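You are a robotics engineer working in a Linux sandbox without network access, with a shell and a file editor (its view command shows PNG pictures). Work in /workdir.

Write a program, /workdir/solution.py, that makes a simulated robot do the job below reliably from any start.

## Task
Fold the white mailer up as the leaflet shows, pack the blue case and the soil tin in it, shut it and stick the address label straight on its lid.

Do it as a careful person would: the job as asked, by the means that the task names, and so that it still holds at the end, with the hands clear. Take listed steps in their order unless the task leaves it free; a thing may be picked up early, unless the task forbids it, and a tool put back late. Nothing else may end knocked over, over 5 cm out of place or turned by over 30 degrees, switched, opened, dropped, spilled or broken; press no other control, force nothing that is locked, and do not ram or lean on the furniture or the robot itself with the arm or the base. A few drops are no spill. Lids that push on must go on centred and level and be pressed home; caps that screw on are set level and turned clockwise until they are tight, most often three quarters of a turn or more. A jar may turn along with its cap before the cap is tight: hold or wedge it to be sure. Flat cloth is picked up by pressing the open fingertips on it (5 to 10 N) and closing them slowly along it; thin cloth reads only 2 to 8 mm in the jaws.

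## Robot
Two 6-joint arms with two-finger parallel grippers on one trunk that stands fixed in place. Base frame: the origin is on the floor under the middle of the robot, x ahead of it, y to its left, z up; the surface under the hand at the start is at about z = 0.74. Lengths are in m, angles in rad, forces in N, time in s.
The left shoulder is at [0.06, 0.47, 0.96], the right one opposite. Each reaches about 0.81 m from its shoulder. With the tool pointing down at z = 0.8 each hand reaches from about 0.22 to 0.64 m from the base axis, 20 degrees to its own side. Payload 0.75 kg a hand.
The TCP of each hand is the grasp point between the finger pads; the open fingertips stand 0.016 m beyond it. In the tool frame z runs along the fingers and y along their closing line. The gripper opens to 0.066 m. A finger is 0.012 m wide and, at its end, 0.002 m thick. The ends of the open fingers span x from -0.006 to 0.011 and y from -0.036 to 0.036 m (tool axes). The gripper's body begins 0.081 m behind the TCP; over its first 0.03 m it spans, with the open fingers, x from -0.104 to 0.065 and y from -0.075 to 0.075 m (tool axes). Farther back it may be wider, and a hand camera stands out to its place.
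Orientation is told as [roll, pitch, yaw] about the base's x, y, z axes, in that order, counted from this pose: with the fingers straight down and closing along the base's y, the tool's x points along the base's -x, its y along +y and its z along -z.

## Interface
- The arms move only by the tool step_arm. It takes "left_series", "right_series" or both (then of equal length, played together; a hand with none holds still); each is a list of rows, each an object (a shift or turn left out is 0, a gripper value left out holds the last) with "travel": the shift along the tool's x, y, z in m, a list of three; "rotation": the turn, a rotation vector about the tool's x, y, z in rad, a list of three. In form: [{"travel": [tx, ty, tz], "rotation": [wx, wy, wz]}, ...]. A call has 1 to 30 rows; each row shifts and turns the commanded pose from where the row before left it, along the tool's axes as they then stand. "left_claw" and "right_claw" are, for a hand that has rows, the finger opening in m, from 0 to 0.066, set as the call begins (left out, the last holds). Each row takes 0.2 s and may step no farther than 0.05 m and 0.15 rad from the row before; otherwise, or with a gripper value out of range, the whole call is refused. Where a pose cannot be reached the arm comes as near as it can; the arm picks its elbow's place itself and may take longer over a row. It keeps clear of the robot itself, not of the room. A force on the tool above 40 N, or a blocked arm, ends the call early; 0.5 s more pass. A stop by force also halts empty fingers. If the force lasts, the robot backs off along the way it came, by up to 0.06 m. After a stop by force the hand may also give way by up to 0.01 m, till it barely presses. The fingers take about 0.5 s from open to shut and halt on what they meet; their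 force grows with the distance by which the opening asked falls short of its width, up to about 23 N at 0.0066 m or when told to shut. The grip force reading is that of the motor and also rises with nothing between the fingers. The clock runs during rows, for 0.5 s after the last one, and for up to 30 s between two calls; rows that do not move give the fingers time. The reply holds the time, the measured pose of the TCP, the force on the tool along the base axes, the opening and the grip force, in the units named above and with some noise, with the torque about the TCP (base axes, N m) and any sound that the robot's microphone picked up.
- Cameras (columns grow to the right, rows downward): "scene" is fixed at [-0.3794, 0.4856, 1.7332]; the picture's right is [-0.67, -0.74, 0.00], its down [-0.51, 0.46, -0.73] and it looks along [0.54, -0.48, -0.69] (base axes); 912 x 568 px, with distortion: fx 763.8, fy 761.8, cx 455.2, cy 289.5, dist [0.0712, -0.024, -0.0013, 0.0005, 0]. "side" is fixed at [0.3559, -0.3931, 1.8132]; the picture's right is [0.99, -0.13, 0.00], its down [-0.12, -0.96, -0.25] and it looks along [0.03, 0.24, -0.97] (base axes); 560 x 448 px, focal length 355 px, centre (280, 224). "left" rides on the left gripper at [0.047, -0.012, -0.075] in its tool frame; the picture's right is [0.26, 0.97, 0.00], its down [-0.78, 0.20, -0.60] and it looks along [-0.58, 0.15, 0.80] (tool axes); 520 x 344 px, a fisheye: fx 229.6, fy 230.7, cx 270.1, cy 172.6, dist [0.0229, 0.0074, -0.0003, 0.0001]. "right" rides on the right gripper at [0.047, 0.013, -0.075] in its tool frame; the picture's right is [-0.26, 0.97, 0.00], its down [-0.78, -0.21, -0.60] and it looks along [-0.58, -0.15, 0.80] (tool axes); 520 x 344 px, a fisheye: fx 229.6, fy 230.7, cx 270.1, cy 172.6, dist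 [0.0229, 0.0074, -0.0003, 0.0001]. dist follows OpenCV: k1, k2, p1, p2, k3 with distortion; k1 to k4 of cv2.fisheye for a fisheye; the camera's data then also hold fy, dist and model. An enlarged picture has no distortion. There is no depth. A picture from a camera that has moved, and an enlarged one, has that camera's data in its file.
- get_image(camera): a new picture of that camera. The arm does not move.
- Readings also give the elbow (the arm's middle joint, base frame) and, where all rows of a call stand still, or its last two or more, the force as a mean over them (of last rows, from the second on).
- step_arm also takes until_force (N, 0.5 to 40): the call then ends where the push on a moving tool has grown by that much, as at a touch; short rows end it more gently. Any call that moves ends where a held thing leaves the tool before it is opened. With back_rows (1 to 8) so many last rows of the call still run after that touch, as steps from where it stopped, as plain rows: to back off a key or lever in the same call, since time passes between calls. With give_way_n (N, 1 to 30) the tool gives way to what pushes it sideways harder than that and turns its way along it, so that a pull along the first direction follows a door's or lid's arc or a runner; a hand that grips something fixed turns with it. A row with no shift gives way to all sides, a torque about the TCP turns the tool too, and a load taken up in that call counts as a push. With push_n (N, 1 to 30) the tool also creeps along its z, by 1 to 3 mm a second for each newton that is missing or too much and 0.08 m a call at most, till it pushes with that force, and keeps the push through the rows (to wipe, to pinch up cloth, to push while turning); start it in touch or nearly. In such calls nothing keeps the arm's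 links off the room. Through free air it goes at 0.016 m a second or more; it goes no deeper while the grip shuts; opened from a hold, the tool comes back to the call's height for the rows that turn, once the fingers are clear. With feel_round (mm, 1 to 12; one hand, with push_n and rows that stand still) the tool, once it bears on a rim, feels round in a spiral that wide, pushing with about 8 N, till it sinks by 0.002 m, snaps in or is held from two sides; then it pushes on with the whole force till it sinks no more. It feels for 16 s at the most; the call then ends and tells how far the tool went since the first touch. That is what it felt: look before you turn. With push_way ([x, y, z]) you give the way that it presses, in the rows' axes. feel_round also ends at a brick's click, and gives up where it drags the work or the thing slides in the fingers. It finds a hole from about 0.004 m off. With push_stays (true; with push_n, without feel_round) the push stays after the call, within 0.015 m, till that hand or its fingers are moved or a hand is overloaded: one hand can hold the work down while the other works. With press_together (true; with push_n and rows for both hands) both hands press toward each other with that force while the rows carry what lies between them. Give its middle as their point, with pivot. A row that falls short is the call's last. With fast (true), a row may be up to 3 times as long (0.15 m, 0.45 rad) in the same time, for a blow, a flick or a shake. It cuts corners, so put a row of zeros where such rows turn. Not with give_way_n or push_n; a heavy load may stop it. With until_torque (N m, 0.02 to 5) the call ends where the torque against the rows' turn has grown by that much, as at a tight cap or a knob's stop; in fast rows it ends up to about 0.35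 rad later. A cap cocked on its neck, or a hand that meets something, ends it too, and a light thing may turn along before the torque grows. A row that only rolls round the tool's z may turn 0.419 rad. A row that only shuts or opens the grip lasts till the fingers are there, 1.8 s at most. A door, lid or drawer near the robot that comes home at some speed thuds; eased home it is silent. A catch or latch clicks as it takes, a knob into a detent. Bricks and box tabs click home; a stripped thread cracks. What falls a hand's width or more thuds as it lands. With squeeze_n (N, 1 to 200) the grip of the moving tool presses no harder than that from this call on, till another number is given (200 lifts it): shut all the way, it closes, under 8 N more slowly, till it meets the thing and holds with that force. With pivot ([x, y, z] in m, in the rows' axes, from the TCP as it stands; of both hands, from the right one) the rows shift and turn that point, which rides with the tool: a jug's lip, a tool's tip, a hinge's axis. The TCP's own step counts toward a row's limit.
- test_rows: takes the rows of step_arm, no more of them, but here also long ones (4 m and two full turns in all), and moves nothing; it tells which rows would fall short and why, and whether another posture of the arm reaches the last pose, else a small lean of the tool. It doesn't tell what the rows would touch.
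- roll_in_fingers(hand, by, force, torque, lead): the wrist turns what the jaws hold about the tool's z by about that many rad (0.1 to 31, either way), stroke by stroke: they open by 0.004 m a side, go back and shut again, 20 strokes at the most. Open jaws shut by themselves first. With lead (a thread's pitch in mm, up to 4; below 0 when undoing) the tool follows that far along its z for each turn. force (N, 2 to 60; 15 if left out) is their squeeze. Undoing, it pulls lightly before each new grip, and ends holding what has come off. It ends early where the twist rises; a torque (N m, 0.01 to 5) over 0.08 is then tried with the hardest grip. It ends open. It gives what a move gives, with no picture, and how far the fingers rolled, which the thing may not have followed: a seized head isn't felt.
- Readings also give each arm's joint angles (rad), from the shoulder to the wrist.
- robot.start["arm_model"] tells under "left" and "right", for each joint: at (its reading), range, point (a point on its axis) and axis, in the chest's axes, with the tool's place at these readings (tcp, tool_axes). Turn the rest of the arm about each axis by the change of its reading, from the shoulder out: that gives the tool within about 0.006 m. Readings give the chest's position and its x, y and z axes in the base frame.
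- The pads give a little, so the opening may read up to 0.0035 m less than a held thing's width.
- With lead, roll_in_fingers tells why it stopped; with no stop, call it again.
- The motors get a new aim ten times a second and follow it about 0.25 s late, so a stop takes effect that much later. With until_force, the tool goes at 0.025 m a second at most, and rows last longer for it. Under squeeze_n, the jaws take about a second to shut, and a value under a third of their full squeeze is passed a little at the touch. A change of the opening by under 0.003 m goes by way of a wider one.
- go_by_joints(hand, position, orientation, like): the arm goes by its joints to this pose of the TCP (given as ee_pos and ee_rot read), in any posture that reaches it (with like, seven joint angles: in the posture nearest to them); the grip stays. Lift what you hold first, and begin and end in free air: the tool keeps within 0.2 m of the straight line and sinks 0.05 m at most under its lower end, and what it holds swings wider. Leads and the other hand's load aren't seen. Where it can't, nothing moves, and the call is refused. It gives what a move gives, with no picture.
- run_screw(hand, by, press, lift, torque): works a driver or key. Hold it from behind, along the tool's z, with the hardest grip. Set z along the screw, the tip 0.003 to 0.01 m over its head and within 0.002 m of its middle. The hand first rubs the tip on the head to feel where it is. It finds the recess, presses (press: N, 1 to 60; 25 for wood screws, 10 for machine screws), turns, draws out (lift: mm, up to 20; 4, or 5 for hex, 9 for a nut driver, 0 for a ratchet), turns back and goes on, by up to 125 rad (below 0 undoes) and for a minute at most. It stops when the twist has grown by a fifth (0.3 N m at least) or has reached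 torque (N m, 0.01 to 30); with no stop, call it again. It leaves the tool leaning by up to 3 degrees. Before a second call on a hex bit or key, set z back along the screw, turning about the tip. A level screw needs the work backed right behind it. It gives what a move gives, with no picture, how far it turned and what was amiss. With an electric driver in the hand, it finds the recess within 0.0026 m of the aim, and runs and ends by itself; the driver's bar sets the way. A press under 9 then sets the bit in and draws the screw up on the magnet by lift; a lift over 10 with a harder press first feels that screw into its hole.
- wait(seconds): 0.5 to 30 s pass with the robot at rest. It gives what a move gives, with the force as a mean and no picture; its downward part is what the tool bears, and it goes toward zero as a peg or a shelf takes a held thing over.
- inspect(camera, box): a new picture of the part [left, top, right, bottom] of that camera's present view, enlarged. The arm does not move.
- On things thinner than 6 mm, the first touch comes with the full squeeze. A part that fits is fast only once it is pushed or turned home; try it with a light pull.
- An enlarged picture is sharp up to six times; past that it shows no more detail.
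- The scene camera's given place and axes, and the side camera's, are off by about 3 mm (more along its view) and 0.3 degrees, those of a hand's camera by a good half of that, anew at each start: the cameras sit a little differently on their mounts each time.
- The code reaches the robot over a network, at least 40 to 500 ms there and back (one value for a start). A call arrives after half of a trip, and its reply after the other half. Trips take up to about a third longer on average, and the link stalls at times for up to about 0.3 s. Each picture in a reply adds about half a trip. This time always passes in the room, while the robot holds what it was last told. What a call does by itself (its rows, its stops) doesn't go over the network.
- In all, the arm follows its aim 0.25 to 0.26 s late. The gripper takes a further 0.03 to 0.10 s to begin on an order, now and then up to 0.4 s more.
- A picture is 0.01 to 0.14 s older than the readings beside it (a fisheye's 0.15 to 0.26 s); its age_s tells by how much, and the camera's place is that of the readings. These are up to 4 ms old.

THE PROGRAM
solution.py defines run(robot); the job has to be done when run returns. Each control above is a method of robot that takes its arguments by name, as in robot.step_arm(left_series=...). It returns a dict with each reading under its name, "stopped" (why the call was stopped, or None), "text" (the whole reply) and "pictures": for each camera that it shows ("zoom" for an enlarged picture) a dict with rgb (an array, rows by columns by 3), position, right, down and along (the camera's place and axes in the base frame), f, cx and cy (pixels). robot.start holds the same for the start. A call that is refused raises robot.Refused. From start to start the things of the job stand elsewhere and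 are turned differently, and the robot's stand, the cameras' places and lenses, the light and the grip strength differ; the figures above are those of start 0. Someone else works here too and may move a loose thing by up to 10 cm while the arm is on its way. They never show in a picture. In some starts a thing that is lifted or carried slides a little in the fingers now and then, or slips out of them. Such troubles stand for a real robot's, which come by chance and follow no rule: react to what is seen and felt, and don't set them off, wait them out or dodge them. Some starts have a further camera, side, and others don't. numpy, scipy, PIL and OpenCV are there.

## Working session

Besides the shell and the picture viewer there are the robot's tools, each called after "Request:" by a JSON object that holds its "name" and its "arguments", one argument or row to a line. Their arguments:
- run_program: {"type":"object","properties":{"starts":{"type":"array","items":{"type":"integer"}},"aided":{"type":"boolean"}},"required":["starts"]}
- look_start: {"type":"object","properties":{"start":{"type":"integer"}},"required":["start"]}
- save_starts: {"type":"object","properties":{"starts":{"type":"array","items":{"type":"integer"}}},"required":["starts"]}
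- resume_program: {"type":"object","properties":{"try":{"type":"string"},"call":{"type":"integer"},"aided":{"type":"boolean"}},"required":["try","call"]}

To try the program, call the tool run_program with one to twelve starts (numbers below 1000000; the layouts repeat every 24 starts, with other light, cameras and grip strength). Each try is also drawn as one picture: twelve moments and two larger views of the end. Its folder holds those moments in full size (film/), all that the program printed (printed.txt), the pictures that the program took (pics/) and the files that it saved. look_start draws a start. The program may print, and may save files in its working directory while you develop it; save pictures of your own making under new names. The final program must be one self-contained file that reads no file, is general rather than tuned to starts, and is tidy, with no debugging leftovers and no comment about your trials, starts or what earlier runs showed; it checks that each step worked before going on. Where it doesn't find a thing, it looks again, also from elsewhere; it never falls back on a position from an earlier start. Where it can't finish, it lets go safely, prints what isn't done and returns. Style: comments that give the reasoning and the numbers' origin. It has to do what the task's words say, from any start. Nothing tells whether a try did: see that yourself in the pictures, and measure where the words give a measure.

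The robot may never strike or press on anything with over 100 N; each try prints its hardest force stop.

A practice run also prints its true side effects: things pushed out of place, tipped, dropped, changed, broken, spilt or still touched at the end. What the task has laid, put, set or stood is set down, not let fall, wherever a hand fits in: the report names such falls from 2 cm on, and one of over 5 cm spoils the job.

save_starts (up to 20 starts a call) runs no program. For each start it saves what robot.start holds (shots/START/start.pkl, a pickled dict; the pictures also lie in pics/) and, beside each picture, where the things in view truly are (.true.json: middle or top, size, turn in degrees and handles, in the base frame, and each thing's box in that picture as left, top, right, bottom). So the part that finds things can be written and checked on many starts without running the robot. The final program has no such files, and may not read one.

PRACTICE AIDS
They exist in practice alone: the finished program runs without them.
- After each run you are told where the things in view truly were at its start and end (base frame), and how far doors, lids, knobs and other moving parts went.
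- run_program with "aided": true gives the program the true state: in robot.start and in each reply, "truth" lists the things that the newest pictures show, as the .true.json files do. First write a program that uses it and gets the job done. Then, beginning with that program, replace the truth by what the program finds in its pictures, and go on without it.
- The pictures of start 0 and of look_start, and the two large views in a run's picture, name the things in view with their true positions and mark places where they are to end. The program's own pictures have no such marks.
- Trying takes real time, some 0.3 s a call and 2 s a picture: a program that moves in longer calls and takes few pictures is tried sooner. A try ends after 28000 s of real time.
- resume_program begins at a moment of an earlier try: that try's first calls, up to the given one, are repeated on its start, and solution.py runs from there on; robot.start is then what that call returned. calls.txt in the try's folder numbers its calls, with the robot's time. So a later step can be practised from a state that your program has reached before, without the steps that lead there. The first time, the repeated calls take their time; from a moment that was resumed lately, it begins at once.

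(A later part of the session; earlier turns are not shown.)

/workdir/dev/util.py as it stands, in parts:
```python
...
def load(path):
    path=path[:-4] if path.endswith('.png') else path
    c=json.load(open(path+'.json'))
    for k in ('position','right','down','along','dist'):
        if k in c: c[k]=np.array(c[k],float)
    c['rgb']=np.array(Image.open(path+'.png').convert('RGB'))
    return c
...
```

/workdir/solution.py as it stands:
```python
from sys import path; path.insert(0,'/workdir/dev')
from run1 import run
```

View /tmp/a.png

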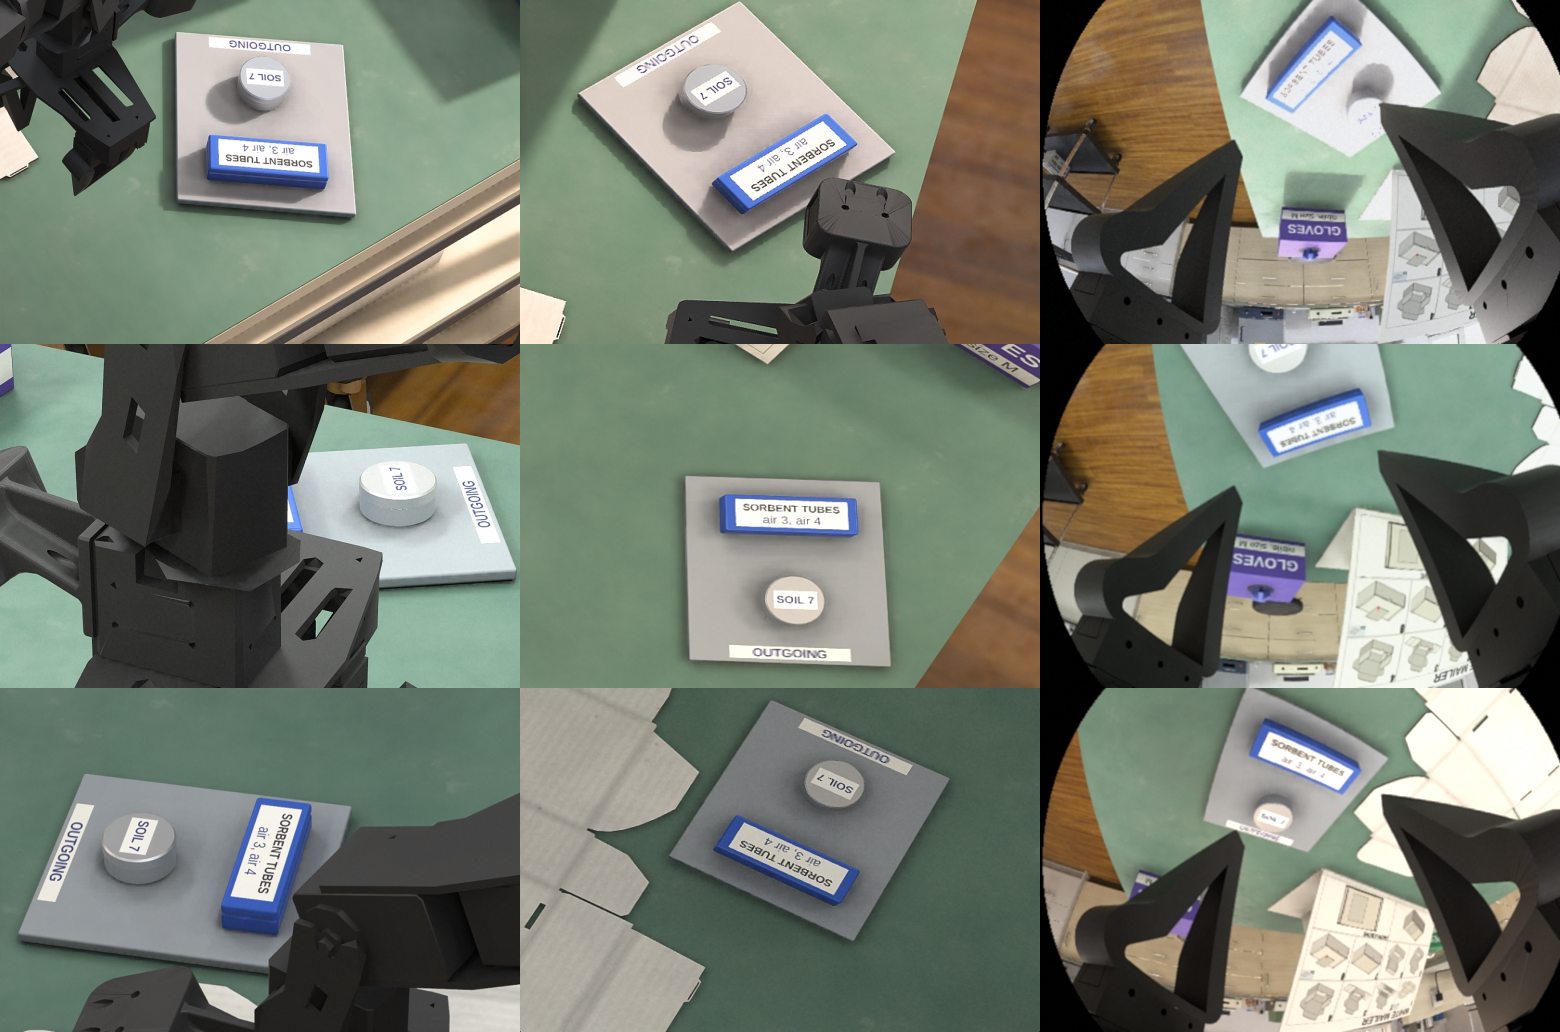

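```bash
cd /workdir; ls runs/059_start14 | head -30; ls runs/059_start14/*.py 2>/dev/null; tail -25 runs/059_start14/printed.txt; echo; tail -12 runs/059_start14/calls.txt | cut -c1-260; echo; tail -14 runs/066_start14/printed.txt; python - <<'E'
import pickle,numpy as np
s=pickle.load(open('/workdir/shots/14/start.pkl','rb'))
print([k for k in s]); print(np.round(s['arm_model']['left']['axis'],2), s['left_joint angles'], np.round(s['arm_model']['left']['range'],2))
E
```

```text
c186.pkl
c187.pkl
c188.pkl
c189.pkl
c190.pkl
c191.pkl
calls.txt
film
film.png
printed.txt
solution.py
runs/059_start14/solution.py
186 t381.0 soft | l [-91 -19 11] e[-2 2 -1] F[3 3 0] g8.6 || box[-1 -1 2]-92 LFE=90 LOW=90 LIW=111 RWT=80 RIW=100 ROW=90 LWT=69 LBE=90 RBE=90 FW=84
187 t382.0 wipe | l [-91 -19 10] e[-2 2 1] F[0 1 10] g8.8 || box[-1 -1 2]-92 LFE=90 LOW=90 LIW=110 RWT=80 RIW=100 ROW=90 LWT=70 LBE=90 RBE=90 FW=84
188 t383.3 wipe | l [-91 -21  3] e[-2 0 -5] F[1 3 12] g8.8 || box[-1 -1 1]-92 LFE=90 RWT=80 LOW=90 LIW=104 RIW=100 ROW=90 LWT=77 LBE=90 RBE=90 FW=84
189 t384.5 wipe | l [-91 -21  3] e[-2 0 -3] F[1 2 20] g8.8 || box[-1 -1 2]-92 LFE=90 RWT=80 LOW=90 LIW=103 RIW=100 ROW=90 LWT=77 LBE=90 RBE=90 FW=84
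190 t385.7 open | l [-93 -23  4] e[-3 -3 -4] F[0 0 -2] g13.8 || box[-1 -1 2]-92 LFE=90 RWT=80 LOW=90 LIW=102 RIW=100 ROW=90 LWT=77 LBE=90 RBE=90 FW=84
191 t386.9 open | l [-92 -23  4] e[-3 -2 -4] F[0 0 -1] g21.8 || box[-1 -1 2]-92 LFE=90 RWT=80 LOW=90 LIW=102 RIW=100 ROW=90 LWT=77 LBE=90 RBE=90 FW=84

180 373.6 s step_arm
181 375.0 s step_arm
182 376.3 s step_arm
183 377.7 s step_arm
184 378.5 s step_arm
185 379.9 s step_arm
186 381.0 s step_arm
187 382.0 s step_arm
188 383.3 s step_arm
189 384.5 s step_arm
190 385.7 s step_arm
191 386.9 s step_arm

251 t499.4 rest | l [-149  55 153] e[2 2 3] F[-1 2 -1] g0.0 | r [46 24 217] e[1 1 -6] F[-5 1 0] g0.0 || box[0 0 1]-108 TF=54 LLW=103 RLW=97 L=22
253 t505.7 at | l [-30 68 87] e[2 0 1] F[0 0 1] g0.0 | r [-14  2 192] e[1 5 -1] F[0 0 1] g0.0 || box[0 0 1]-108 TF=54 L=22 LLW=103 BW=84 RLW=97
254 t508.6 (36.5, 75) [0. 2. -3.] | l [-34 58 80] e[-2 -1 -4] F[1 7 -1] g0.0 | r [-13 -24 148] e[2 8 -3] F[0 -2 4] g0.0 || box[0 -1 1]-107 TF=80 L=38 LLW=103 BW=84 RLW=97
255 t511.1 (54, 97) [0. 5. -3.] | l [-35 54 81] e[-3 2 0] F[0 9 3] g0.0 | r [-13 -33 102] e[2 12 -4] F[-1 -4 3] g0.0 || box[0 0 1]-108 TF=116 L=47 LLW=103 BW=84 RLW=97
256 t512.3 (62, 101) [0. 6. -3.] | l [-36 51 80] e[-4 2 1] F[1 10 4] g0.0 | r [-14 -38 87] e[1 10 -2] F[5 -6 2] g0.0 || box[0 0 1]-108 TF=116 L=54 LLW=103 BW=84 RLW=97
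257 t513.5 (70, 101) [0. 7. -2.] | l [-37 49 76] e[-5 3 0] F[0 6 6] g0.0 | r [-13 -38 68] e[2 12 -4] F[1 -6 2] g0.0 || box[3 5 1]-104 TF=116 L=66 LLW=103 BW=84 RLW=97
258 t514.8 (76, 100) [0. 7. -1.] | l [-37 46 73] e[-5 2 -1] F[3 8 5] g0.0 | r [-11 -39 55] e[4 14 -6] F[2 -5 0] g0.0 || box[3 6 1]-103 TF=116 L=76 LLW=103 BW=84 RLW=97
259 t516.6 let go | l [-33 34 62] e[-1 -8 -5] F[0 2 20] g0.0 | r [-13 -84 77] e[2 4 -8] F[0 0 -2] g0.0 || box[2 6 1]-103 L=99 LLW=103 BW=84 TF=85 RLW=97
261 t521.1 home | l [-33 34 62] e[-1 -8 -5] F[0 2 21] g0.0 | r [20 -29 58] e[5 3 -7] F[4 -1 12] g0.0 || box[2 6 1]-103 TF=85 L=99 LLW=103 BW=84
263 t526.4 free | l [-95 39 144] e[-3 -3 -4] F[0 3 -1] g0.0 | r [15 -30 121] e[0 2 -4] F[-1 0 -2] g0.0 || box[2 6 1]-103 L=98 TF=80 LLW=103 RLW=97
['stopped', 'text', 't', 'left_ee_pos', 'left_ee_rot', 'left_wrist_force', 'left_torque', 'left_finger_gap', 'left_grip_force', 'left_joint angles', 'left_elbow', 'right_ee_pos', 'right_ee_rot', 'right_wrist_force', 'right_torque', 'right_finger_gap', 'right_grip_force', 'right_joint angles', 'right_elbow', 'chest position', 'chest axes', 'pictures', 'arm_model']
[[ 0.    0.   -1.  ]
 [ 0.82  0.58  0.  ]
 [ 0.    0.    0.  ]
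 [ 0.82  0.58  0.  ]
 [-0.58  0.82  0.06]
 [ 0.82  0.58 -0.  ]
 [ 0.01 -0.02  1.  ]] [0.956, 0.531, 0.0, 1.103, 0.0, 1.532, 0.951] [[-3.05  3.05]
 [-1.82  1.22]
 [ 0.    0.  ]
 [ 0.03  3.11]
 [-3.05  3.05]
 [-1.83  2.2 ]
 [-3.05  3.05]]
```

```bash
cd /workdir; for r in 052 054 058 063 073 076; do echo == $r; tail -22 runs/${r}_start14/printed.txt | cut -c1-210; done
```

```text
== 052
91 t209.9 gripped | l [-132 -60  36] e[0 2 0] F[-3 -1 0] g1.8 || box[-1 1 2]-91 RBE=87 LIW=8 FW=89 LBE=85
92 t211.8 swung | l [-121 -31  35] e[-1 2 0] F[-3 -2 1] g1.8 || box[-1 1 1]-91 LFE=44 RBE=87 LIW=8 FW=90 LBE=85
93 t213.8 swung | l [-91 -18 36] e[-1 2 0] F[-4 -3 2] g1.8 || box[-1 1 1]-91 LFE=90 RBE=87 FW=90 LBE=85 LIW=8
94 t219.1 swung | l [-55 -39 36] e[-2 2 0] F[-6 -2 3] g1.8 || box[-1 1 1]-91 LFE=151 FW=90 RBE=87 LBE=85 RFE=-1
97 t223.6 ear | l [-91 -21 88] e[0 -1 -2] F[-1 0 -3] g20.0 | r [20 48 6] e[0 -2 -1] F[7 -7 21] g29.9 || box[-1 1 1]-91 LFE=85 RBE=87 FW=82 LBE=85 RFE=-1
106 t238.8 gripped | r [135 -60 37] e[3 2 0] F[1 1 5] g2.1 || box[1 0 1]-91 LBE=85 RIW=11 LFE=85 FW=88 RBE=87
107 t240.6 swung | r [123 -28 37] e[3 4 0] F[3 0 0] g1.8 || box[1 0 1]-91 RFE=43 LBE=85 RIW=11 LFE=85 FW=89 RBE=87
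108 t242.5 swung | r [92 -14 37] e[2 6 0] F[2 1 0] g1.8 || box[1 0 1]-91 RFE=88 LBE=85 RBE=87 LFE=85 FW=89 RIW=11
109 t247.8 swung | r [52 -36 37] e[-1 5 1] F[1 0 0] g2.1 || box[0 1 1]-91 RFE=150 FW=88 LBE=85 LFE=85 RBE=87
112 t252.3 ear | l [-17 47  4] e[2 -1 -1] F[-6 -8 20] g29.9 | r [92 -18 89] e[0 2 -2] F[1 0 -1] g20.0 || box[1 1 1]-91 RFE=85 LBE=85 LFE=85 FW=83 RBE=87
115 t258.6 stage2 | l [-169  1 129] e[1 1 -1] F[2 3 0] g29.9 | r [171 -10 130] e[1 0 0] F[-2 2 -1] g20.0 || box[1 1 2]-91 LIW=8 RIW=11 RFE=85 LFE=85 LBE=85 RBE=87 FW=83
120 t270.6 holder | l [-172  -3 130] e[-1 -1 0] F[2 1 -1] g29.9 | r [33 -1 5] e[3 0 1] F[5 -4 28] g0.0 || box[0 0 1]-91 RFE=85 FW=82 RBE=87 LFE=85 LIW=8 RIW=11
125 t283.8 gripped | l [-96 98 37] e[-1 0 -2] F[-3 -1 0] g1.8 || box[-1 0 1]-91 LBE=84 RFE=85 FW=82 RBE=87 LFE=85
126 t285.0 crank | l [-98 93 41] e[-3 5 -4] F[2 10 -2] g1.8 | r [33 -1 5] e[2 0 1] F[3 -6 23] g0.0 || box[-1 0 1]-90 LBE=83 RFE=85 FW=82 BW=5 RBE=87 LFE=85
127 t286.4 crank | l [-104  79  46] e[-9 7 -7] F[0 11 -2] g2.1 | r [30 -3 5] e[-1 -2 0] F[6 -8 23] g0.0 || box[-4 -3 1]-88 LBE=83 RFE=85 FW=82 BW=14 RBE=87 LFE=85
128 t288.4 crank | l [-107  57  52] e[-13 12  0] F[-1 11 2] g2.1 | r [31 -4 5] e[0 -4 1] F[0 -7 17] g0.0 || box[-3 -8 1]-84 LBE=82 RFE=85 FW=82 RBE=87 BW=26 LFE=85
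129 t290.2 crank | l [-104  43  54] e[-9 22 16] F[-7 4 26] g2.3 | r [31 -4 4] e[0 -3 0] F[10 -12 25] g0.0 || box[-3 -8 1]-84 LBE=82 RFE=85 FW=82 RBE=87 LFE=85 BW=42
  !! hands 6 table 62
130 t291.5 firm | l [-98 42 54] e[-10 22 16] F[-8 0 25] g3.4 | r [31 -4 5] e[0 -3 0] F[4 -5 23] g0.0 || box[-3 -8 1]-84 LBE=91 RFE=85 FW=82 RBE=87 LFE=85 BW=42
  !! hands 10 table 72
131 t293.8 alone | l [-98 42 54] e[-9 21 16] F[-7 1 25] g3.6 | r [162 -15 79] e[2 0 -1] F[-2 3 -1] g0.0 || box[-3 -8 2]-84 LBE=92 RIW=11 LFE=85 RFE=85 BW=43 LIW=8
132 t295.6 twisted | l [-86 46 51] e[-10 22 13] F[-4 3 24] g7.8 | r [163 -16 78] e[2 0 -2] F[-1 1 -1] g0.0 || box[-3 -7 2]-84 LBE=110 BW=42 RIW=11 RFE=85 LOW=1 LFE=85
== 054
131 t292.1 trim | l [-95 17 32] e[0 -2 -3] F[-1 1 7] g2.6 || box[-1 0 1]-90 LBE=85 LFE=85 RFE=85 FW=82 RBE=87 BW=89 LIW=8
  !! hands 11 table 63
132 t293.2 trim | l [-95 17 32] e[-1 -3 -6] F[0 2 2] g2.3 || box[-1 0 1]-90 LBE=84 LFE=85 RFE=85 FW=82 RBE=87 BW=89 LIW=8
  !! hands 11 table 63
133 t294.2 trim | l [-96 18 33] e[-1 -5 -7] F[-1 2 -3] g2.3 || box[-1 0 1]-90 LBE=84 LFE=85 RFE=85 FW=82 RBE=87 BW=88 LIW=8
  !! hands 11 table 63
134 t295.5 firm | l [-96 18 33] e[-1 -5 -6] F[-2 -1 -4] g1.8 || box[-1 0 1]-90 LBE=84 LFE=85 RFE=85 FW=82 RBE=87 BW=88 LIW=8
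  !! hands 8 table 72
135 t297.6 alone | l [-94 19 34] e[0 -4 -6] F[-1 0 0] g1.8 | r [163 -14 79] e[2 2 -2] F[-1 2 -2] g0.0 || box[0 0 2]-91 LBE=84 LFE=85 RIW=11 RFE=85 LIW=8
136 t299.0 twisted | l [-86 18 33] e[1 -5 -6] F[-3 -2 6] g1.8 | r [163 -15 79] e[3 1 -2] F[-2 2 -2] g0.0 || box[0 -1 1]-91 LBE=95 LFE=85 RIW=11 RFE=85 BW=88
139 t304.6 r1 | r [184 -16 50] e[6 2 -1] F[3 0 -2] g50.2 || box[0 0 1]-91 LBE=96 RIW=32 LFE=85 RWT=13 ROW=13 RFE=85 RBE=87 BW=88
140 t307.0 r2 | r [99 -15 99] e[3 3 0] F[4 -1 2] g49.9 || box[0 0 1]-91 LBE=96 RIW=26 LFE=85 RWT=8 RFE=86 ROW=75 BW=88
141 t309.9 r3 | r [53 -14 73] e[3 4 0] F[4 -2 2] g32.2 || box[-1 0 1]-91 LBE=96 RIW=34 LFE=85 RWT=45 RFE=90 ROW=90 FW=82
142 t312.1 r4 | r [201 -18 142] e[1 0 1] F[-2 2 -1] g32.0 || box[-1 0 1]-91 LBE=97 LFE=85 BW=88 RIW=16 LIW=8 FW=82
145 t316.5 v1 | r [52 -14 75] e[2 4 0] F[3 -2 2] g65.8 || box[-1 0 1]-92 RWT=45 LBE=97 RIW=31 ROW=90 LFE=85 RFE=90 RBE=90
146 t317.9 v | r [47 -12 64] e[1 6 3] F[2 -1 3] g58.0 || box[-1 0 1]-92 RWT=57 RIW=35 LBE=97 ROW=90 RFE=90 LFE=85 RBE=90
147 t319.4 v | r [48 -13 50] e[0 5 4] F[2 -1 2] g52.0 || box[-1 0 1]-92 RWT=71 RIW=39 LBE=97 RFE=90 ROW=90 LFE=85 RBE=90 FW=82
148 t320.9 v | r [54 -14 37] e[-2 4 3] F[2 -1 2] g42.1 || box[-1 0 1]-92 RIW=48 RWT=83 RFE=89 LBE=97 ROW=88 LFE=85 RBE=89 FW=83
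  !! hands 11 table 80
149 t322.6 v | r [64 -15 28] e[-3 3 3] F[1 -2 1] g30.4 || box[-1 0 1]-92 RIW=56 RFE=89 ROW=88 RWT=92 LBE=97 LFE=85 RBE=89 FW=85
150 t324.2 v | r [73 -15 28] e[-5 3 6] F[-5 2 2] g19.5 || box[-2 1 1]-92 RFE=89 RIW=69 ROW=89 RWT=93 LBE=97 LFE=85 RBE=89 FW=85
151 t325.8 squeezed | r [84 -15 28] e[-5 3 6] F[-2 0 10] g18.2 || box[-2 1 1]-92 RFE=89 RIW=74 ROW=89 RWT=90 LBE=97 LFE=85 RBE=89 FW=85
== 058
170 t353.5 holds | r [92 -18 37] e[2 0 -2] F[-2 4 8] g8.6 || box[2 1 2]-92 RWT=81 RIW=100 ROW=90 RBE=90 FW=84 BW=84 LFE=85 LIW=8
173 t359.6 r1 | l [-182 -14  49] e[-4 4 -1] F[-2 0 -1] g50.2 || box[0 0 1]-92 RWT=81 RIW=100 ROW=90 LIW=41 LWT=13 RBE=90 LOW=8 LFE=85 LBE=86 FW=84
174 t362.1 r2 | l [-99 -16 98] e[-3 2 1] F[-4 -2 0] g50.2 || box[0 0 1]-92 RWT=81 RIW=100 ROW=90 LIW=38 RBE=90 LWT=10 LFE=86 LOW=70 FW=84 LBE=86
175 t364.9 r3 | l [-52 -15 74] e[-2 3 2] F[-4 -2 3] g32.2 || box[1 0 1]-92 RWT=81 RIW=100 ROW=90 LIW=46 LWT=34 RBE=90 LFE=91 LOW=90 FW=84 LBE=91
176 t367.3 r4 | l [-200 -19 141] e[0 -1 1] F[2 4 -1] g32.0 || box[1 0 1]-92 RWT=81 RIW=100 ROW=90 RBE=90 LIW=22 FW=84 BW=84 LWT=14
178 t371.4 v1 | l [-50 -16 74] e[0 2 0] F[-5 -3 3] g65.8 || box[1 0 1]-92 LWT=34 RWT=81 LIW=45 RIW=100 ROW=90 LOW=90 LFE=90 RBE=90 LBE=90 FW=84
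179 t372.6 v | l [-46 -14 63] e[0 4 3] F[-4 -2 3] g58.0 || box[1 0 1]-92 LWT=46 RWT=81 LIW=49 RIW=100 ROW=90 LFE=90 LOW=90 RBE=90 LBE=90 FW=84
180 t373.6 v | l [-46 -15 49] e[2 3 3] F[-3 -2 3] g52.0 || box[1 0 1]-92 LWT=61 RWT=81 LIW=51 RIW=100 ROW=90 LFE=90 LOW=90 LBE=90 RBE=90 FW=84
181 t375.0 v | l [-51 -16 35] e[4 2 3] F[-3 -3 2] g44.2 || box[1 0 1]-92 LIW=52 RWT=81 LWT=78 LFE=89 RIW=100 ROW=90 LOW=89 LBE=89 RBE=90 FW=84 BW=84
182 t376.3 v | l [-56 -16 22] e[3 2 2] F[-2 -1 1] g40.8 || box[1 0 1]-92 LIW=62 LFE=90 RWT=81 LOW=90 RIW=100 ROW=90 LWT=82 LBE=90 RBE=90 FW=84 BW=84
STOP stopped in row 2 (left hand): the held thing left the tool; the commanded pose is now the measured one
184 t378.5 v | l [-63 -18 11] e[2 0 1] F[2 1 1] g32.0 || box[0 0 2]-92 LFE=90 LIW=74 RWT=81 LOW=90 RIW=100 ROW=90 LWT=83 LBE=90 RBE=90 FW=84
185 t379.9 squeezed | l [-88 -16 11] e[-1 2 -1] F[4 3 -1] g8.3 || box[3 2 2]-92 LFE=90 LOW=90 LIW=111 RWT=80 RIW=100 ROW=90 LWT=69 LBE=90 RBE=90 FW=84
189 t385.6 press | l [-86 -18 63] e[2 0 2] F[2 -1 14] g2.9 || box[0 0 2]-92 RWT=78 RIW=103 LIW=67 ROW=90 LFE=93 LWT=51 RBE=90 LOW=54 LBE=94 FW=84
193 t391.1 done | l [-170 -18 130] e[0 2 0] F[3 2 -1] g2.6 | r [169 -13 134] e[1 5 6] F[-2 2 0] g28.6 || box[0 0 1]-92 LWT=45 LIW=58 RWT=77 LOW=51 LFE=85 ROW=90 RIW=102 LBE=86 RBE=90
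== 063
235 t469.6 s | l [-9 77 125] e[2 2 8] F[0 0 7] g4.4 | r [138 107 147] e[2 6 5] F[-1 3 -2] g0.0 || box[0 0 6]-96 tilt4 L=4 LLW=172 TF=53 RLW=60 BW=84
237 t471.9 at | l [-9 77 125] e[2 2 8] F[2 0 6] g4.4 | r [108 47 132] e[-2 4 10] F[2 -2 2] g41.9 || box[0 1 6]-95 tilt5 L=4 RLW=60 LLW=172 TF=53 BW=84
238 t473.6 sweep | l [-9 77 125] e[2 2 8] F[-1 0 8] g4.4 | r [80 44 133] e[-4 6 11] F[4 -2 0] g41.9 || box[0 1 6]-96 tilt4 RLW=99 L=4 LLW=172 TF=53 BW=84
239 t474.4 sweep | l [-9 77 125] e[2 2 8] F[-2 -1 8] g4.4 | r [72 43 134] e[-4 5 12] F[4 -2 1] g41.9 || box[0 1 6]-96 tilt4 RLW=111 L=4 LLW=172 TF=53 BW=84
240 t475.2 sweep | l [-9 77 125] e[2 2 8] F[-3 0 8] g4.4 | r [62 42 134] e[-7 1 12] F[3 -3 2] g42.1 || box[0 1 6]-96 tilt4 RLW=122 L=4 LLW=172 TF=53 BW=84
241 t476.3 vee | l [-7 74 125] e[5 -1 8] F[-3 -3 10] g4.4 | r [60 49 132] e[-5 5 10] F[-2 6 -2] g28.3 || box[1 -1 5]-96 tilt3 RLW=138 L=3 LLW=172 TF=53 BW=84
242 t477.9 vee | l [-4 72 125] e[7 -4 8] F[0 0 7] g4.4 | r [56 54 133] e[-4 6 11] F[3 -1 2] g22.1 || box[4 -2 4]-97 tilt2 RLW=151 L=2 LLW=172 TF=53 BW=84
243 t481.7 squeezed | l [-4 72 125] e[7 -3 8] F[2 0 8] g4.4 | r [53 72 129] e[1 7 8] F[-1 3 1] g7.0 || box[4 -2 5]-97 tilt3 RLW=172 L=4 LLW=172 TF=53 BW=84
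245 t484.6 wings | l [-105  59 159] e[1 1 0] F[1 3 -2] g49.9 | r [140 63 171] e[2 4 7] F[-2 3 -2] g49.7 || box[93 26 16]-98 tilt8 RLW=92 TF=53 LLW=84 BW=84
== 073
281 t558.7 hover | l [-14 -28 111] e[-3 1 2] F[0 0 0] g0.0 | r [111 -2 129] e[1 -2 -1] F[0 0 1] g0.0 || box[0 0 1]-103 L=98 TF=80
   label [-3.  9. 96.] -104.0 41 [0.07, 0.085, 0.0] [0.809, 0.863] []
282 t560.2 touch | l [-11 -28 94] e[0 1 -1] F[-2 -3 1] g0.0 || box[0 0 1]-103 L=98 TF=80
   label [ 3.  9. 82.] -103.0 35 [0.07, 0.085, 0.0] [0.8, 0.844] []
284 t562.5 half | l [-19 -30 72] e[0 -1 -2] F[2 1 0] g0.0 || box[0 0 1]-103 L=98 TF=80
   label [ 0.  8. 70.] -103.0 13 [0.07, 0.085, 0.0] [0.798, 0.821] []
285 t563.9 low | l [-21 -28 64] e[1 1 -1] F[-1 -3 2] g0.0 || box[0 0 1]-103 L=98 TF=80
   label [-2. 10. 66.] -102.0 5 [0.07, 0.085, 0.0] [0.798, 0.813] []
288 t567.4 press | l [-21 -28 64] e[1 1 -1] F[-2 -3 1] g0.0 | r [22 9 60] e[0 1 0] F[5 0 10] g0.0 || box[0 0 1]-103 L=99 TF=80
   label [-2. 11. 65.] -102.0 6 [0.07, 0.085, 0.0] [0.798, 0.813] []
290 t568.8 open | l [-22 -30 63] e[0 -1 -4] F[1 3 -3] g9.9 || box[-1 0 1]-103 L=99 TF=80
   label [-4. 10. 62.] -102.0 4 [0.07, 0.085, 0.0] [0.798, 0.806] []
292 t572.0 out | l [-81 -44 97] e[1 0 -2] F[1 3 -3] g9.9 || box[-1 0 1]-103 L=99 TF=80
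   label [-4. 10. 60.] -102.0 4 [0.07, 0.085, 0.0] [0.798, 0.803] []
294 t573.9 free | l [-81 -44 97] e[1 0 -2] F[1 2 -2] g9.9 | r [82  8 138] e[0 0 -2] F[-3 2 -1] g0.0 || box[-1 0 1]-103 L=99 TF=80
   label [-4. 10. 59.] -103.0 2 [0.07, 0.085, 0.0] [0.797, 0.801] []
== 076
297 t577.2 at | l [-9 81 44] e[1 1 -1] F[-2 -6 0] g0.0 | r [11 -76 46] e[1 4 1] F[3 -1 1] g0.0 || box[0 0 1]-103 FW=84 BW=84 TF=80 L=99
298 t578.8 sq | l [-12 73 39] e[-2 0 -6] F[2 9 -2] g0.0 | r [7 -72 45] e[-3 1 0] F[5 -4 2] g0.0 || box[-1 0 2]-103 BW=84 FW=84 TF=80 L=99
299 t580.0 sq | l [-14 69 40] e[-4 -1 -5] F[-1 5 -2] g0.0 | r [9 -71 45] e[-1 -1 0] F[-2 -4 2] g0.0 || box[-2 -2 2]-102 BW=85 FW=86 TF=81 L=97
300 t581.3 sq | l [-14 67 40] e[-4 -1 -5] F[-1 7 -1] g0.0 | r [10 -62 45] e[0 6 0] F[-3 -6 -1] g0.0 || box[2 2 1]-95 BW=88 FW=91 TF=85 L=94
301 t582.5 sq | l [-15 66 39] e[-5 0 -6] F[0 15 -2] g0.0 | r [11 -62 45] e[1 4 0] F[0 -9 0] g0.0 || box[1 2 2]-94 BW=89 FW=91 TF=86 L=93
302 t583.7 sq | l [-15 67 42] e[-4 2 -3] F[-3 12 -2] g0.0 | r [12 -61 45] e[2 4 0] F[3 -13 -1] g0.0 || box[1 2 2]-93 BW=89 FW=91 TF=86 L=93
305 t588.5 free | l [-199  -2 117] e[1 -2 -3] F[1 4 0] g0.0 | r [245 -2 141] e[-5 -2 1] F[-2 1 -1] g0.0 || box[4 1 1]-90
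   label [-1.  5. 59.] -89.0 2 [0.07, 0.085, 0.0] [0.797, 0.801] []
```

```bash
cd /workdir; for r in 048 049 052 059 060 063 065 066 076; do echo == $r; tail -n +2 runs/${r}_start14/solution.py | grep -v '^from\|^import' | cut -c1-260; done; tail -12 runs/065_start14/printed.txt | cut -c1-200; tail -14 runs/062_start14/printed.txt | cut -c1-200
```

```text
== 048
def run(robot):
    b=resume(robot,'045',68)
    overfold(b,'left','FW',-X,-X,12); b.reframe(); b.snap(size=200)
    swing(b,'left'); b.go(left=(-170,-20,130)); leave(b,'right')
    floor(b,'left',-32,5); swing(b,'right'); b.go(right=(170,-20,130)); leave(b,'left'); b.show('stage2'); b.snap(size=200)
== 049
def run(robot):
    b=resume(robot,'048',73); h,o='left','right'
    c,out,L=FLAP('FW'); R=b.tip(h,TIP,True)[1]; lo={h:corner(R,out,26)}
    def mv(P,t,f=1,**kw):
        a=np.radians(t); F=f*M(t,.28)/43*1e3*(Z*np.cos(a)-out*np.sin(a))
        b.go(**{h:P,o:stay(b,o)},pt=lo,push={h:F,o:-.6*F*[1,1,0]-13*Z},ramp=True,**kw); b.show(f'FW{t}',pt=lo)
    mv(arc(c,out,43,130,138),138,step=5,hold=2)
    for T in (3,12,30):
        wait(b,T); b.show('dwell',pt=lo)
        mv(arc(c,out,43,138,60),60,f=0,step=12,hold=1)
        if T<30: mv(arc(c,out,43,60,138),138,step=9,hold=2)
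    b.snap(size=200)
== 052
def run(robot):
    b=resume(robot,'049',82); h,o='left','right'
    b.go(left=stay(b,h)+[-60,-12,70]); leave(b,o); b.reframe()
    ears2(b); b.show('stage2'); b.snap(size=200)
    stage3(b); b.snap(size=200)
== 059
def run(robot):
    b=resume(robot,'058',185); b.reframe(); b.skip=(); h='left'; H=[h]
    p=stay(b,h)
    b.go(left=p,claw={h:0},kw={'squeeze_n':9},hold=1); b.show('soft',H)
    for F in (6,12,18):
        b.go(left=p-Z*F/3,push={h:(0,0,-F)},step=2,hold=1); b.show('wipe',H)
    p=stay(b,h)
    b.go(left=p+2*Z,push={h:(0,0,0)},claw={h:14},hold=2,kw={'squeeze_n':200}); b.show('open',H)
    b.go(left=p+2*Z,claw={h:22},hold=2); b.show('open',H)
== 060
def run(robot):
    b=resume(robot,'059',191); state(b); b.skip=()
    seat(b,'left'); state(b); holdside(b,'left',fwd=15); unside(b,'right'); state(b)
    tuck(b); state(b); b.snap(at=(0,30,100),size=220); wing(b,'right'); b.snap(at=(0,30,100),size=220); unside(b,'left'); state(b); wing(b,'left'); unwing(b); b.snap(at=(0,30,100),size=220)
== 063
def run(robot):
    b=resume(robot,'062',234); b.go(right=stay(b,'right')+[45,10,20],left=stay(b,'left')-4*Z); state(b); b.skip=(); b.show('s')
    wv1(b,'right'); state(b); unwing(b); b.snap(at=(0,30,100),size=220)
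== 065
def run(robot):
    b=resume(robot,'063',243); state(b); b.skip=()
    unwing(b); state(b); shut(b); b.snap(at=(0,0,50),size=180); b.snap('side',at=(0,0,50),size=180)
== 066
def run(robot):
    b=resume(robot,'065',250); b.skip=(); p=stay(b,'right')
    b.go(right=[p+[0,25,45],p+[40,0,80]],push={'right':(0,0,0)},step=15); state(b); b.show('rest')
    shut(b); b.snap(at=(0,0,50),size=180); b.snap('side',at=(0,0,50),size=180)
== 076
def run(robot):
    b=resume(robot,'073',295); b.skip=(); b.mute=('side','wing','ear','inner','outer','top')
    state(b); z=59
    h,o='right','left'
    b.fly(left=((-30,85,100),pose(-1,28,-10)@rz(180)),right=((30,-85,100),pose(1,22,8)),claw={o:0})
    b.go(left=(-10,80,45),right=(10,-80,45),learn=True); b.show('at')
    for y,f in ((73,2),(70,4),(68,7),(66,10),(65,14)):
        b.go(left=(-10,y,45),right=(10,-y,45),push={o:(0,-f,0),h:(0,f,0)},step=3,hold=2,ramp=True); b.show('sq')
    b.snap('scene',at=(0,0,50),size=130)
    b.go(left=(-30,85,47),right=(30,-85,47),push={o:(0,0,0),h:(0,0,0)},step=5,ramp=True)
    b.go(left=[(-30,85,100),(-200,0,120)],right=[(30,-85,100),(250,0,140)]); b.show('free'); lab(b)
    b.snap('scene',at=(0,0,50),size=130); b.snap('side',at=(0,0,50),size=130)
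248 t493.6 (2, 88) [0. 1. -5.] | l [-129  51 151] e[1 1 1] F[-1 1 -1] g0.0 | r [21 48 175] e[6 9 -7] F[-4 4 5] g0.0 || box[-1 -30  1]-102 TF=54 L=4 LLW=103 RLW=98 BW=84
249 t495.3 (16, 97) [0. 1. -6.] | l [-129  51 152] e[1 1 2] F[0 1 -1] g0.0 | r [18 23 174] e[3 11 7] F[-1 2 11] g0.0 || box[-1 -30  1]-102 TF=54 L=16 LLW=103 RLW=98 BW=84
250 t497.2 (35, 97) [0. 3. -6.] | l [-129  51 153] e[1 1 3] F[0 1 -2] g0.0 | r [20 -11 146] e[5 9 3] F[0 -1 5] g0.0 || box[10 -5 1]-101 TF=54 L=49 RLW=97 LLW=103 BW=84
251 t499.6 left on | l [-50 51 99] e[0 0 3] F[2 3 0] g0.0 | r [20 -11 146] e[5 8 3] F[-1 -1 4] g0.0 || box[10 -5 1]-101 TF=54 LLW=103 L=49 RLW=97 BW=84
252 t501.3 (50, 99) [0. 5. -5.] | l [-49 32 83] e[1 -8 -6] F[2 4 1] g0.0 | r [26 -20 107] e[11 16 -11] F[0 0 1] g0.0 || box[16 12 1]-98 LLW=103 TF=53 L=74 RLW=97
253 t502.9 (64, 100) [0. 6. -4.] | l [-50 23 75] e[0 -10 -7] F[0 3 0] g0.0 | r [28 -20 85] e[13 26 -5] F[-1 0 2] g0.0 || box[16 10 1]-97 LLW=103 TF=53 L=84 RLW=97
254 t504.0 (70, 100) [0. 6. -3.] | l [-51 22 70] e[-1 -8 -8] F[1 3 2] g0.0 | r [27 -22 77] e[12 27 -2] F[-2 0 3] g0.0 || box[15 10 1]-97 LLW=103 TF=43 L=89 RLW=97
255 t505.0 (76, 100) [0. 6. -3.] | l [-52 20 66] e[-2 -8 -8] F[1 0 3] g0.0 | r [26 -21 69] e[11 29 2] F[2 -2 7] g0.0 || box[15 11 1]-97 LLW=103 TF=21 L=93 RLW=97
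256 t506.9 let go | l [-52 20 65] e[-2 -7 -6] F[-2 -1 13] g0.0 | r [21 -83 83] e[6 2 -9] F[-4 1 -2] g0.0 || box[14 -13  1]-100 TF=26 LLW=103 L=92 BW=84
257 t508.5 pushed | l [-52 21 60] e[-2 -5 -1] F[-3 -4 23] g0.0 | r [21 -83 84] e[6 2 -9] F[-3 1 -1] g0.0 || box[14 -13  1]-101 TF=-30 LLW=103 L=100 BW=83
259 t512.8 home | l [-52 21 59] e[-2 -4 -2] F[-3 -3 23] g0.0 | r [22 -33 54] e[7 -1 -7] F[7 -2 18] g0.0 || box[14 -13  1]-101 L=102 LLW=103 TF=-42 RLW=98
261 t518.5 free | l [-112  24 140] e[-2 -1 -1] F[2 2 -2] g0.0 | r [16 -31 117] e[1 1 -4] F[-1 0 -1] g0.0 || box[10 -13  1]-101 TF=-6 L=65 RLW=98 LLW=103
228 t458.3 at | l [-107  45 125] e[2 -2 2] F[-2 -4 1] g41.9 | r [108 51 132] e[-2 4 9] F[1 -3 1] g41.9 || box[0 0 1]-90 LLW=56 RLW=58 L=1 TF=53
229 t460.0 sweep | l [-81 40 126] e[3 -2 2] F[-4 -4 1] g42.1 | r [82 48 133] e[-2 6 9] F[4 -3 1] g42.1 || box[1 -3 2]-89 LLW=103 RLW=99 TF=53
230 t460.8 sweep | l [-71 39 126] e[5 -4 2] F[-5 -4 0] g42.1 | r [72 47 134] e[-5 5 10] F[3 -4 2] g42.1 || box[-10  3  2]-93 LLW=122 RLW=105 TF=53 BW=84
231 t461.6 sweep | l [-61 40 127] e[7 -5 4] F[-3 -3 2] g42.4 | r [60 46 135] e[-9 1 11] F[2 -4 1] g42.1 || box[-18  6  2]-94 LLW=129 RLW=110 TF=53 BW=84
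232 t463.2 vee | l [-56 42 124] e[9 -6 1] F[-1 3 -1] g30.2 | r [54 47 131] e[-10 -1  8] F[0 3 -2] g30.2 || box[-32  0  2]-93 RLW=94 LLW=145 L=1 TF=53 BW=84
233 t464.7 vee | l [-53 51 128] e[7 -1 5] F[0 0 -2] g20.3 | r [56 51 128] e[-4 -1 5] F[2 -3 1] g22.1 || box[-50 -2  2]-103 LLW=154 RLW=60 TF=53 BW=84
234 t468.5 squeezed | l [-49 69 126] e[3 0 5] F[2 2 2] g4.4 | r [52 72 127] e[0 4 6] F[-2 3 -2] g0.0 || box[-48 -7  6]-96 tilt3 L=3 RLW=60 LLW=172 TF=53 BW=84
236 t471.4 wings | l [-142  62 164] e[1 1 -1] F[1 3 -2] g50.2 | r [145 67 170] e[2 6 5] F[-1 3 -2] g49.9 || box[-58 -5  1]-100 LLW=96 TF=53 L=1 RLW=60 BW=84
```

```bash
cd /workdir; grep -n "click" runs/05[5-9]_start14/printed.txt runs/060_start14/printed.txt | head; sed -n 1,8p runs/060_start14/printed.txt | cut -c1-200; for r in 061 062; do tail -n +2 runs/${r}_start14/solution.py | grep -v '^from\|^import'| cut -c1-260; done; cat runs/061_start14/printed.txt | cut -c1-170 | head -16; cat runs/072_start14/solution.py | tail -8 | cut -c1-250; cat runs/073_start14/solution.py | tail -5 | cut -c1-250; python - <<'E'
import json,glob
j=json.load(open(glob.glob('/workdir/shots/14/pics/*scene*.true.json')[0]))
j=j if isinstance(j,list) else j.get('things',j)
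for t in j: print({k:v for k,v in t.items() if k!='box'})
E
```

```text
runs/057_start14/printed.txt:2:   >> heard: click, click
runs/060_start14/printed.txt:1:   >> heard: click, click
   >> heard: click, click
194 t391.1 press | l [-88 -19 62] e[0 -1 2] F[-3 -2 16] g4.2 || box[0 0 2]-92 RWT=80 RFE=90 LWT=81 RIW=100 ROW=90 LFE=91 LIW=98 LOW=90 RBE=90 LBE=91 FW=84
198 t396.4 holds | l [-90 -18 39] e[0 0 1] F[0 0 15] g8.6 || box[0 0 2]-92 RWT=80 RFE=90 LFE=90 LWT=81 RIW=100 ROW=90 LIW=99 LOW=90 RBE=90 LBE=90 FW=84
203 t409.5 at | r [48 85 221] e[-2 3 10] F[1 -2 2] g40.6 || box[0 0 1]-92 LFE=90 LWT=81 LIW=99 LOW=90 LBE=90 FW=84 BW=84
204 t411.0 gripped | r [48 87 221] e[-2 5 10] F[-2 3 4] g1.8 || box[0 0 1]-92 LFE=90 LWT=81 LIW=99 LOW=90 LBE=90 FW=84 L=-1 BW=84
205 t412.6 tw | l [-90 -18 39] e[0 0 1] F[0 0 14] g8.6 | r [48 64 219] e[-2 1 11] F[0 1 0] g2.3 || box[0 0 1]-92 LFE=90 LWT=81 LIW=99 LOW=90 LBE=90 TF=24 FW=84 L=1 BW=84
206 t414.2 tw | l [-90 -18 39] e[0 0 1] F[1 -1 14] g8.6 | r [48 48 204] e[-2 0 9] F[1 -2 2] g2.6 || box[0 0 2]-92 LFE=90 LWT=81 LIW=99 LOW=90 LBE=90 TF=56 FW=84 L=-2 BW=84
207 t415.7 tw | l [-90 -18 39] e[0 0 1] F[-1 -2 14] g8.6 | r [46 38 183] e[-4 -2 6] F[0 -1 0] g2.3 || box[0 0 2]-92 tilt1 LFE=90 LWT=81 LIW=99 LOW=90 LBE=90 TF=87 L=-2 FW=84 BW=84
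def run(robot):
    b=resume(robot,'060',211); state(b); b.skip=(); b.mute=('ear','outer','inner','top','front')
    unside(b,'left'); state(b); b.A['L']=0
    wtwist(b); state(b); b.snap(at=(0,30,100),size=220); wvee(b); b.snap(at=(0,30,100),size=220)
def run(robot):
    b=resume(robot,'061',226); state(b); b.skip=()
    wvee(b); b.snap(at=(0,30,100),size=220)
215 t430.6 at | l [-119  74 135] e[1 0 1] F[-1 -4 0] g39.5 | r [118 78 143] e[-1 4 10] F[2 -3 0] g40.0 || box[0 0 1]-92 L=-1 TF=53
216 t432.0 gripped | l [-119  74 135] e[1 0 1] F[1 4 1] g1.8 | r [117 78 143] e[-2 4 10] F[1 2 6] g1.8 || box[0 1 2]-92 RLW=-1 TF=53
217 t434.0 tw | l [-118  74 135] e[1 0 1] F[1 5 1] g1.8 | r [109 51 146] e[0 3 10] F[-3 3 1] g1.8 || box[-1 -1 2]-92 RLW=42 TF=53
218 t435.8 tw | l [-119  74 135] e[1 0 1] F[1 4 0] g1.8 | r [83 42 147] e[1 5 9] F[3 -2 1] g1.8 || box[0 -2 3]-92 tilt2 RLW=89 TF=53 L=2
219 t439.1 tw | l [-119  73 135] e[1 0 1] F[0 2 0] g1.8 | r [71 44 147] e[0 5 10] F[4 -2 2] g2.1 || box[-1 -1 3]-92 tilt1 RLW=108 TF=53 L=1
221 t443.2 tw | l [-107  48 139] e[1 0 2] F[2 3 0] g1.8 | r [102 48 147] e[0 5 10] F[-4 2 1] g1.8 || box[2 -3 4]-90 tilt2 LLW=42 RLW=58 TF=53 L=2
222 t445.1 tw | l [-82 38 140] e[1 1 3] F[-3 -2 1] g1.8 | r [103 48 147] e[1 6 10] F[-3 1 0] g1.8 || box[3 -2 3]-90 tilt1 LLW=88 RLW=59 TF=53 L=1
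223 t448.4 tw | l [-71 40 140] e[1 2 3] F[-5 -2 2] g1.8 | r [103 48 147] e[1 6 10] F[-2 1 0] g1.8 || box[3 -1 3]-91 tilt1 LLW=107 RLW=59 TF=53 L=1
226 t452.8 twisted | l [-123  15 185] e[0 1 -1] F[3 2 0] g23.9 | r [123 17 191] e[0 3 5] F[-2 2 -1] g23.9 || box[5 0 1]-90 LLW=55 RLW=58 TF=53 L=1
229 t458.2 at | l [-114  35 122] e[2 -1 1] F[-2 -3 2] g66.0 | r [114 42 129] e[-2 5 9] F[1 -3 0] g65.8 || box[0 0 1]-90 LLW=55 RLW=58 L=1
230 t460.0 sweep | l [-81 30 124] e[3 1 3] F[-3 -3 1] g66.0 | r [83 36 130] e[-1 6 9] F[3 -3 1] g65.8 || box[2 -2 2]-90 LLW=99 RLW=96 L=1 TF=53
231 t461.4 sweep | l [-57 30 125] e[6 -4 4] F[-1 -4 1] g66.0 | r [57 38 132] e[-6 4 12] F[1 -3 1] g65.8 || box[-10 16  1]-90 RLW=75 LLW=74 TF=53 BW=84
232 t462.7 sweep | l [-47 37 125] e[6 -4 5] F[-3 -4 1] g66.0 | r [46 45 132] e[-7 4 12] F[2 -3 1] g65.8 || box[-10 16  1]-90 RLW=61 LLW=61 TF=53 BW=84
233 t463.7 vee | l [-49 42 120] e[3 -1 0] F[2 3 -3] g49.9 | r [44 44 127] e[-7 0 8] F[-2 4 -2] g49.9 || box[-10 16  1]-89 RLW=60 LLW=61 TF=53 BW=84
234 t464.8 vee | l [-44 44 118] e[5 -2 -1] F[2 4 -1] g36.1 | r [46 49 126] e[-3 3 7] F[-3 3 -2] g35.9 || box[-6 8 1]-89 RLW=52 LLW=56 TF=53 BW=84
235 t466.4 vee | l [-43 54 122] e[2 2 3] F[0 0 -2] g24.4 | r [44 54 124] e[-1 2 5] F[0 0 0] g24.2 || box[-5 3 2]-91 RLW=33 LLW=40 TF=53 BW=84
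from sys import path; path.insert(0,'/workdir/dev')
from D import *
def run(robot):
    b=resume(robot,'068',267); b.skip=()
    b.frame(312,359,-76); pick(b)
from sys import path; path.insert(0,'/workdir/dev')
from D import *
def run(robot):
    b=resume(robot,'072',279); b.skip=(); b.mute=('wall','wing','ear')
    b.frame(358,26,-103); lay(b)
{'name': 'white mailer', 'centre': [0.324, 0.005, 0.741], 'size': [0.186, 0.118, 0.003], 'yaw': -89.0, 'tilt': 0, 'foot_top_z': [0.74, 0.743]}
{'name': 'blue case', 'centre': [0.468, -0.297, 0.757], 'size': [0.1, 0.034, 0.018], 'yaw': 19.0, 'tilt': 0, 'foot_top_z': [0.748, 0.766]}
{'name': 'white mailer inside', 'top': [0.328, 0.005, 0.743], 'size': [0.142, 0.091], 'yaw': -89.0}
{'name': 'soil tin', 'centre': [0.494, -0.37, 0.757], 'size': [0.044, 0.044, 0.018], 'yaw': 19.0, 'tilt': 0, 'foot_top_z': [0.748, 0.766]}
{'name': 'address label', 'centre': [0.312, 0.359, 0.815], 'size': [0.07, 0.085, 0.0], 'yaw': -76.0, 'tilt': 0, 'foot_top_z': [0.814, 0.816]}
{'name': 'white mailer left outer wall', 'centre': [0.322, 0.127, 0.741], 'moves': 'turns', 'axis': [1.0, 0.01, 0.0], 'pivot': [0.322, 0.098, 0.741], 'now': -0.0, 'shut_open': [90.0, 0.0]}
{'name': 'white mailer left back ear', 'centre': [0.409, 0.122, 0.741], 'handles': [[0.405, 0.143, 0.741]], 'moves': 'turns', 'axis': [1.0, 0.01, 0.0], 'pivot': [0.411, 0.096, 0.741], 'now': 0.0, 'shut_open': [90.0, 0.0]}
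{'name': 'white mailer back wall', 'centre': [0.412, 0.006, 0.741], 'moves': 'turns', 'axis': [0.01, -1.0, 0.0], 'pivot': [0.383, 0.006, 0.741], 'now': -0.0, 'shut_open': [90.0, 0.0]}
{'name': 'white mailer left wall top', 'centre': [0.322, 0.16, 0.741], 'moves': 'turns', 'axis': [1.0, 0.01, 0.0], 'pivot': [0.322, 0.156, 0.741], 'now': 0.0, 'shut_open': [90.0, 0.0]}
{'name': 'white mailer left front ear', 'centre': [0.235, 0.12, 0.741], 'handles': [[0.239, 0.14, 0.741]], 'moves': 'turns', 'axis': [1.0, 0.01, 0.0], 'pivot': [0.234, 0.093, 0.741], 'now': -0.0, 'shut_open': [90.0, 0.0]}
{'name': 'white mailer front wall', 'centre': [0.236, 0.003, 0.741], 'moves': 'turns', 'axis': [-0.01, 1.0, 0.0], 'pivot': [0.265, 0.004, 0.741], 'now': 0.0, 'shut_open': [90.0, 0.0]}
{'name': 'white mailer left inner wall', 'centre': [0.321, 0.191, 0.741], 'handles': [[0.321, 0.212, 0.741]], 'moves': 'turns', 'axis': [1.0, 0.01, 0.0], 'pivot': [0.321, 0.163, 0.741], 'now': 0.0, 'shut_open': [90.0, 0.0]}
{'name': 'white mailer left lid wing', 'centre': [0.498, 0.111, 0.741], 'handles': [[0.51, 0.13, 0.741]], 'moves': 'turns', 'axis': [1.0, 0.01, 0.0], 'pivot': [0.495, 0.089, 0.741], 'now': 0.0, 'shut_open': [90.0, 0.0]}
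{'name': 'white mailer lid', 'centre': [0.498, 0.007, 0.741], 'moves': 'turns', 'axis': [0.01, -1.0, 0.0], 'pivot': [0.441, 0.006, 0.741], 'now': -0.0, 'shut_open': [90.0, 0.0]}
{'name': 'white mailer right outer wall', 'centre': [0.325, -0.118, 0.741], 'moves': 'turns', 'axis': [-1.0, -0.01, 0.0], 'pivot': [0.325, -0.089, 0.741], 'now': -0.0, 'shut_open': [90.0, 0.0]}
{'name': 'white mailer right back ear', 'centre': [0.412, -0.11, 0.741], 'handles': [[0.408, -0.131, 0.741]], 'moves': 'turns', 'axis': [-1.0, -0.01, 0.0], 'pivot': [0.414, -0.084, 0.741], 'now': 0.0, 'shut_open': [90.0, 0.0]}
```

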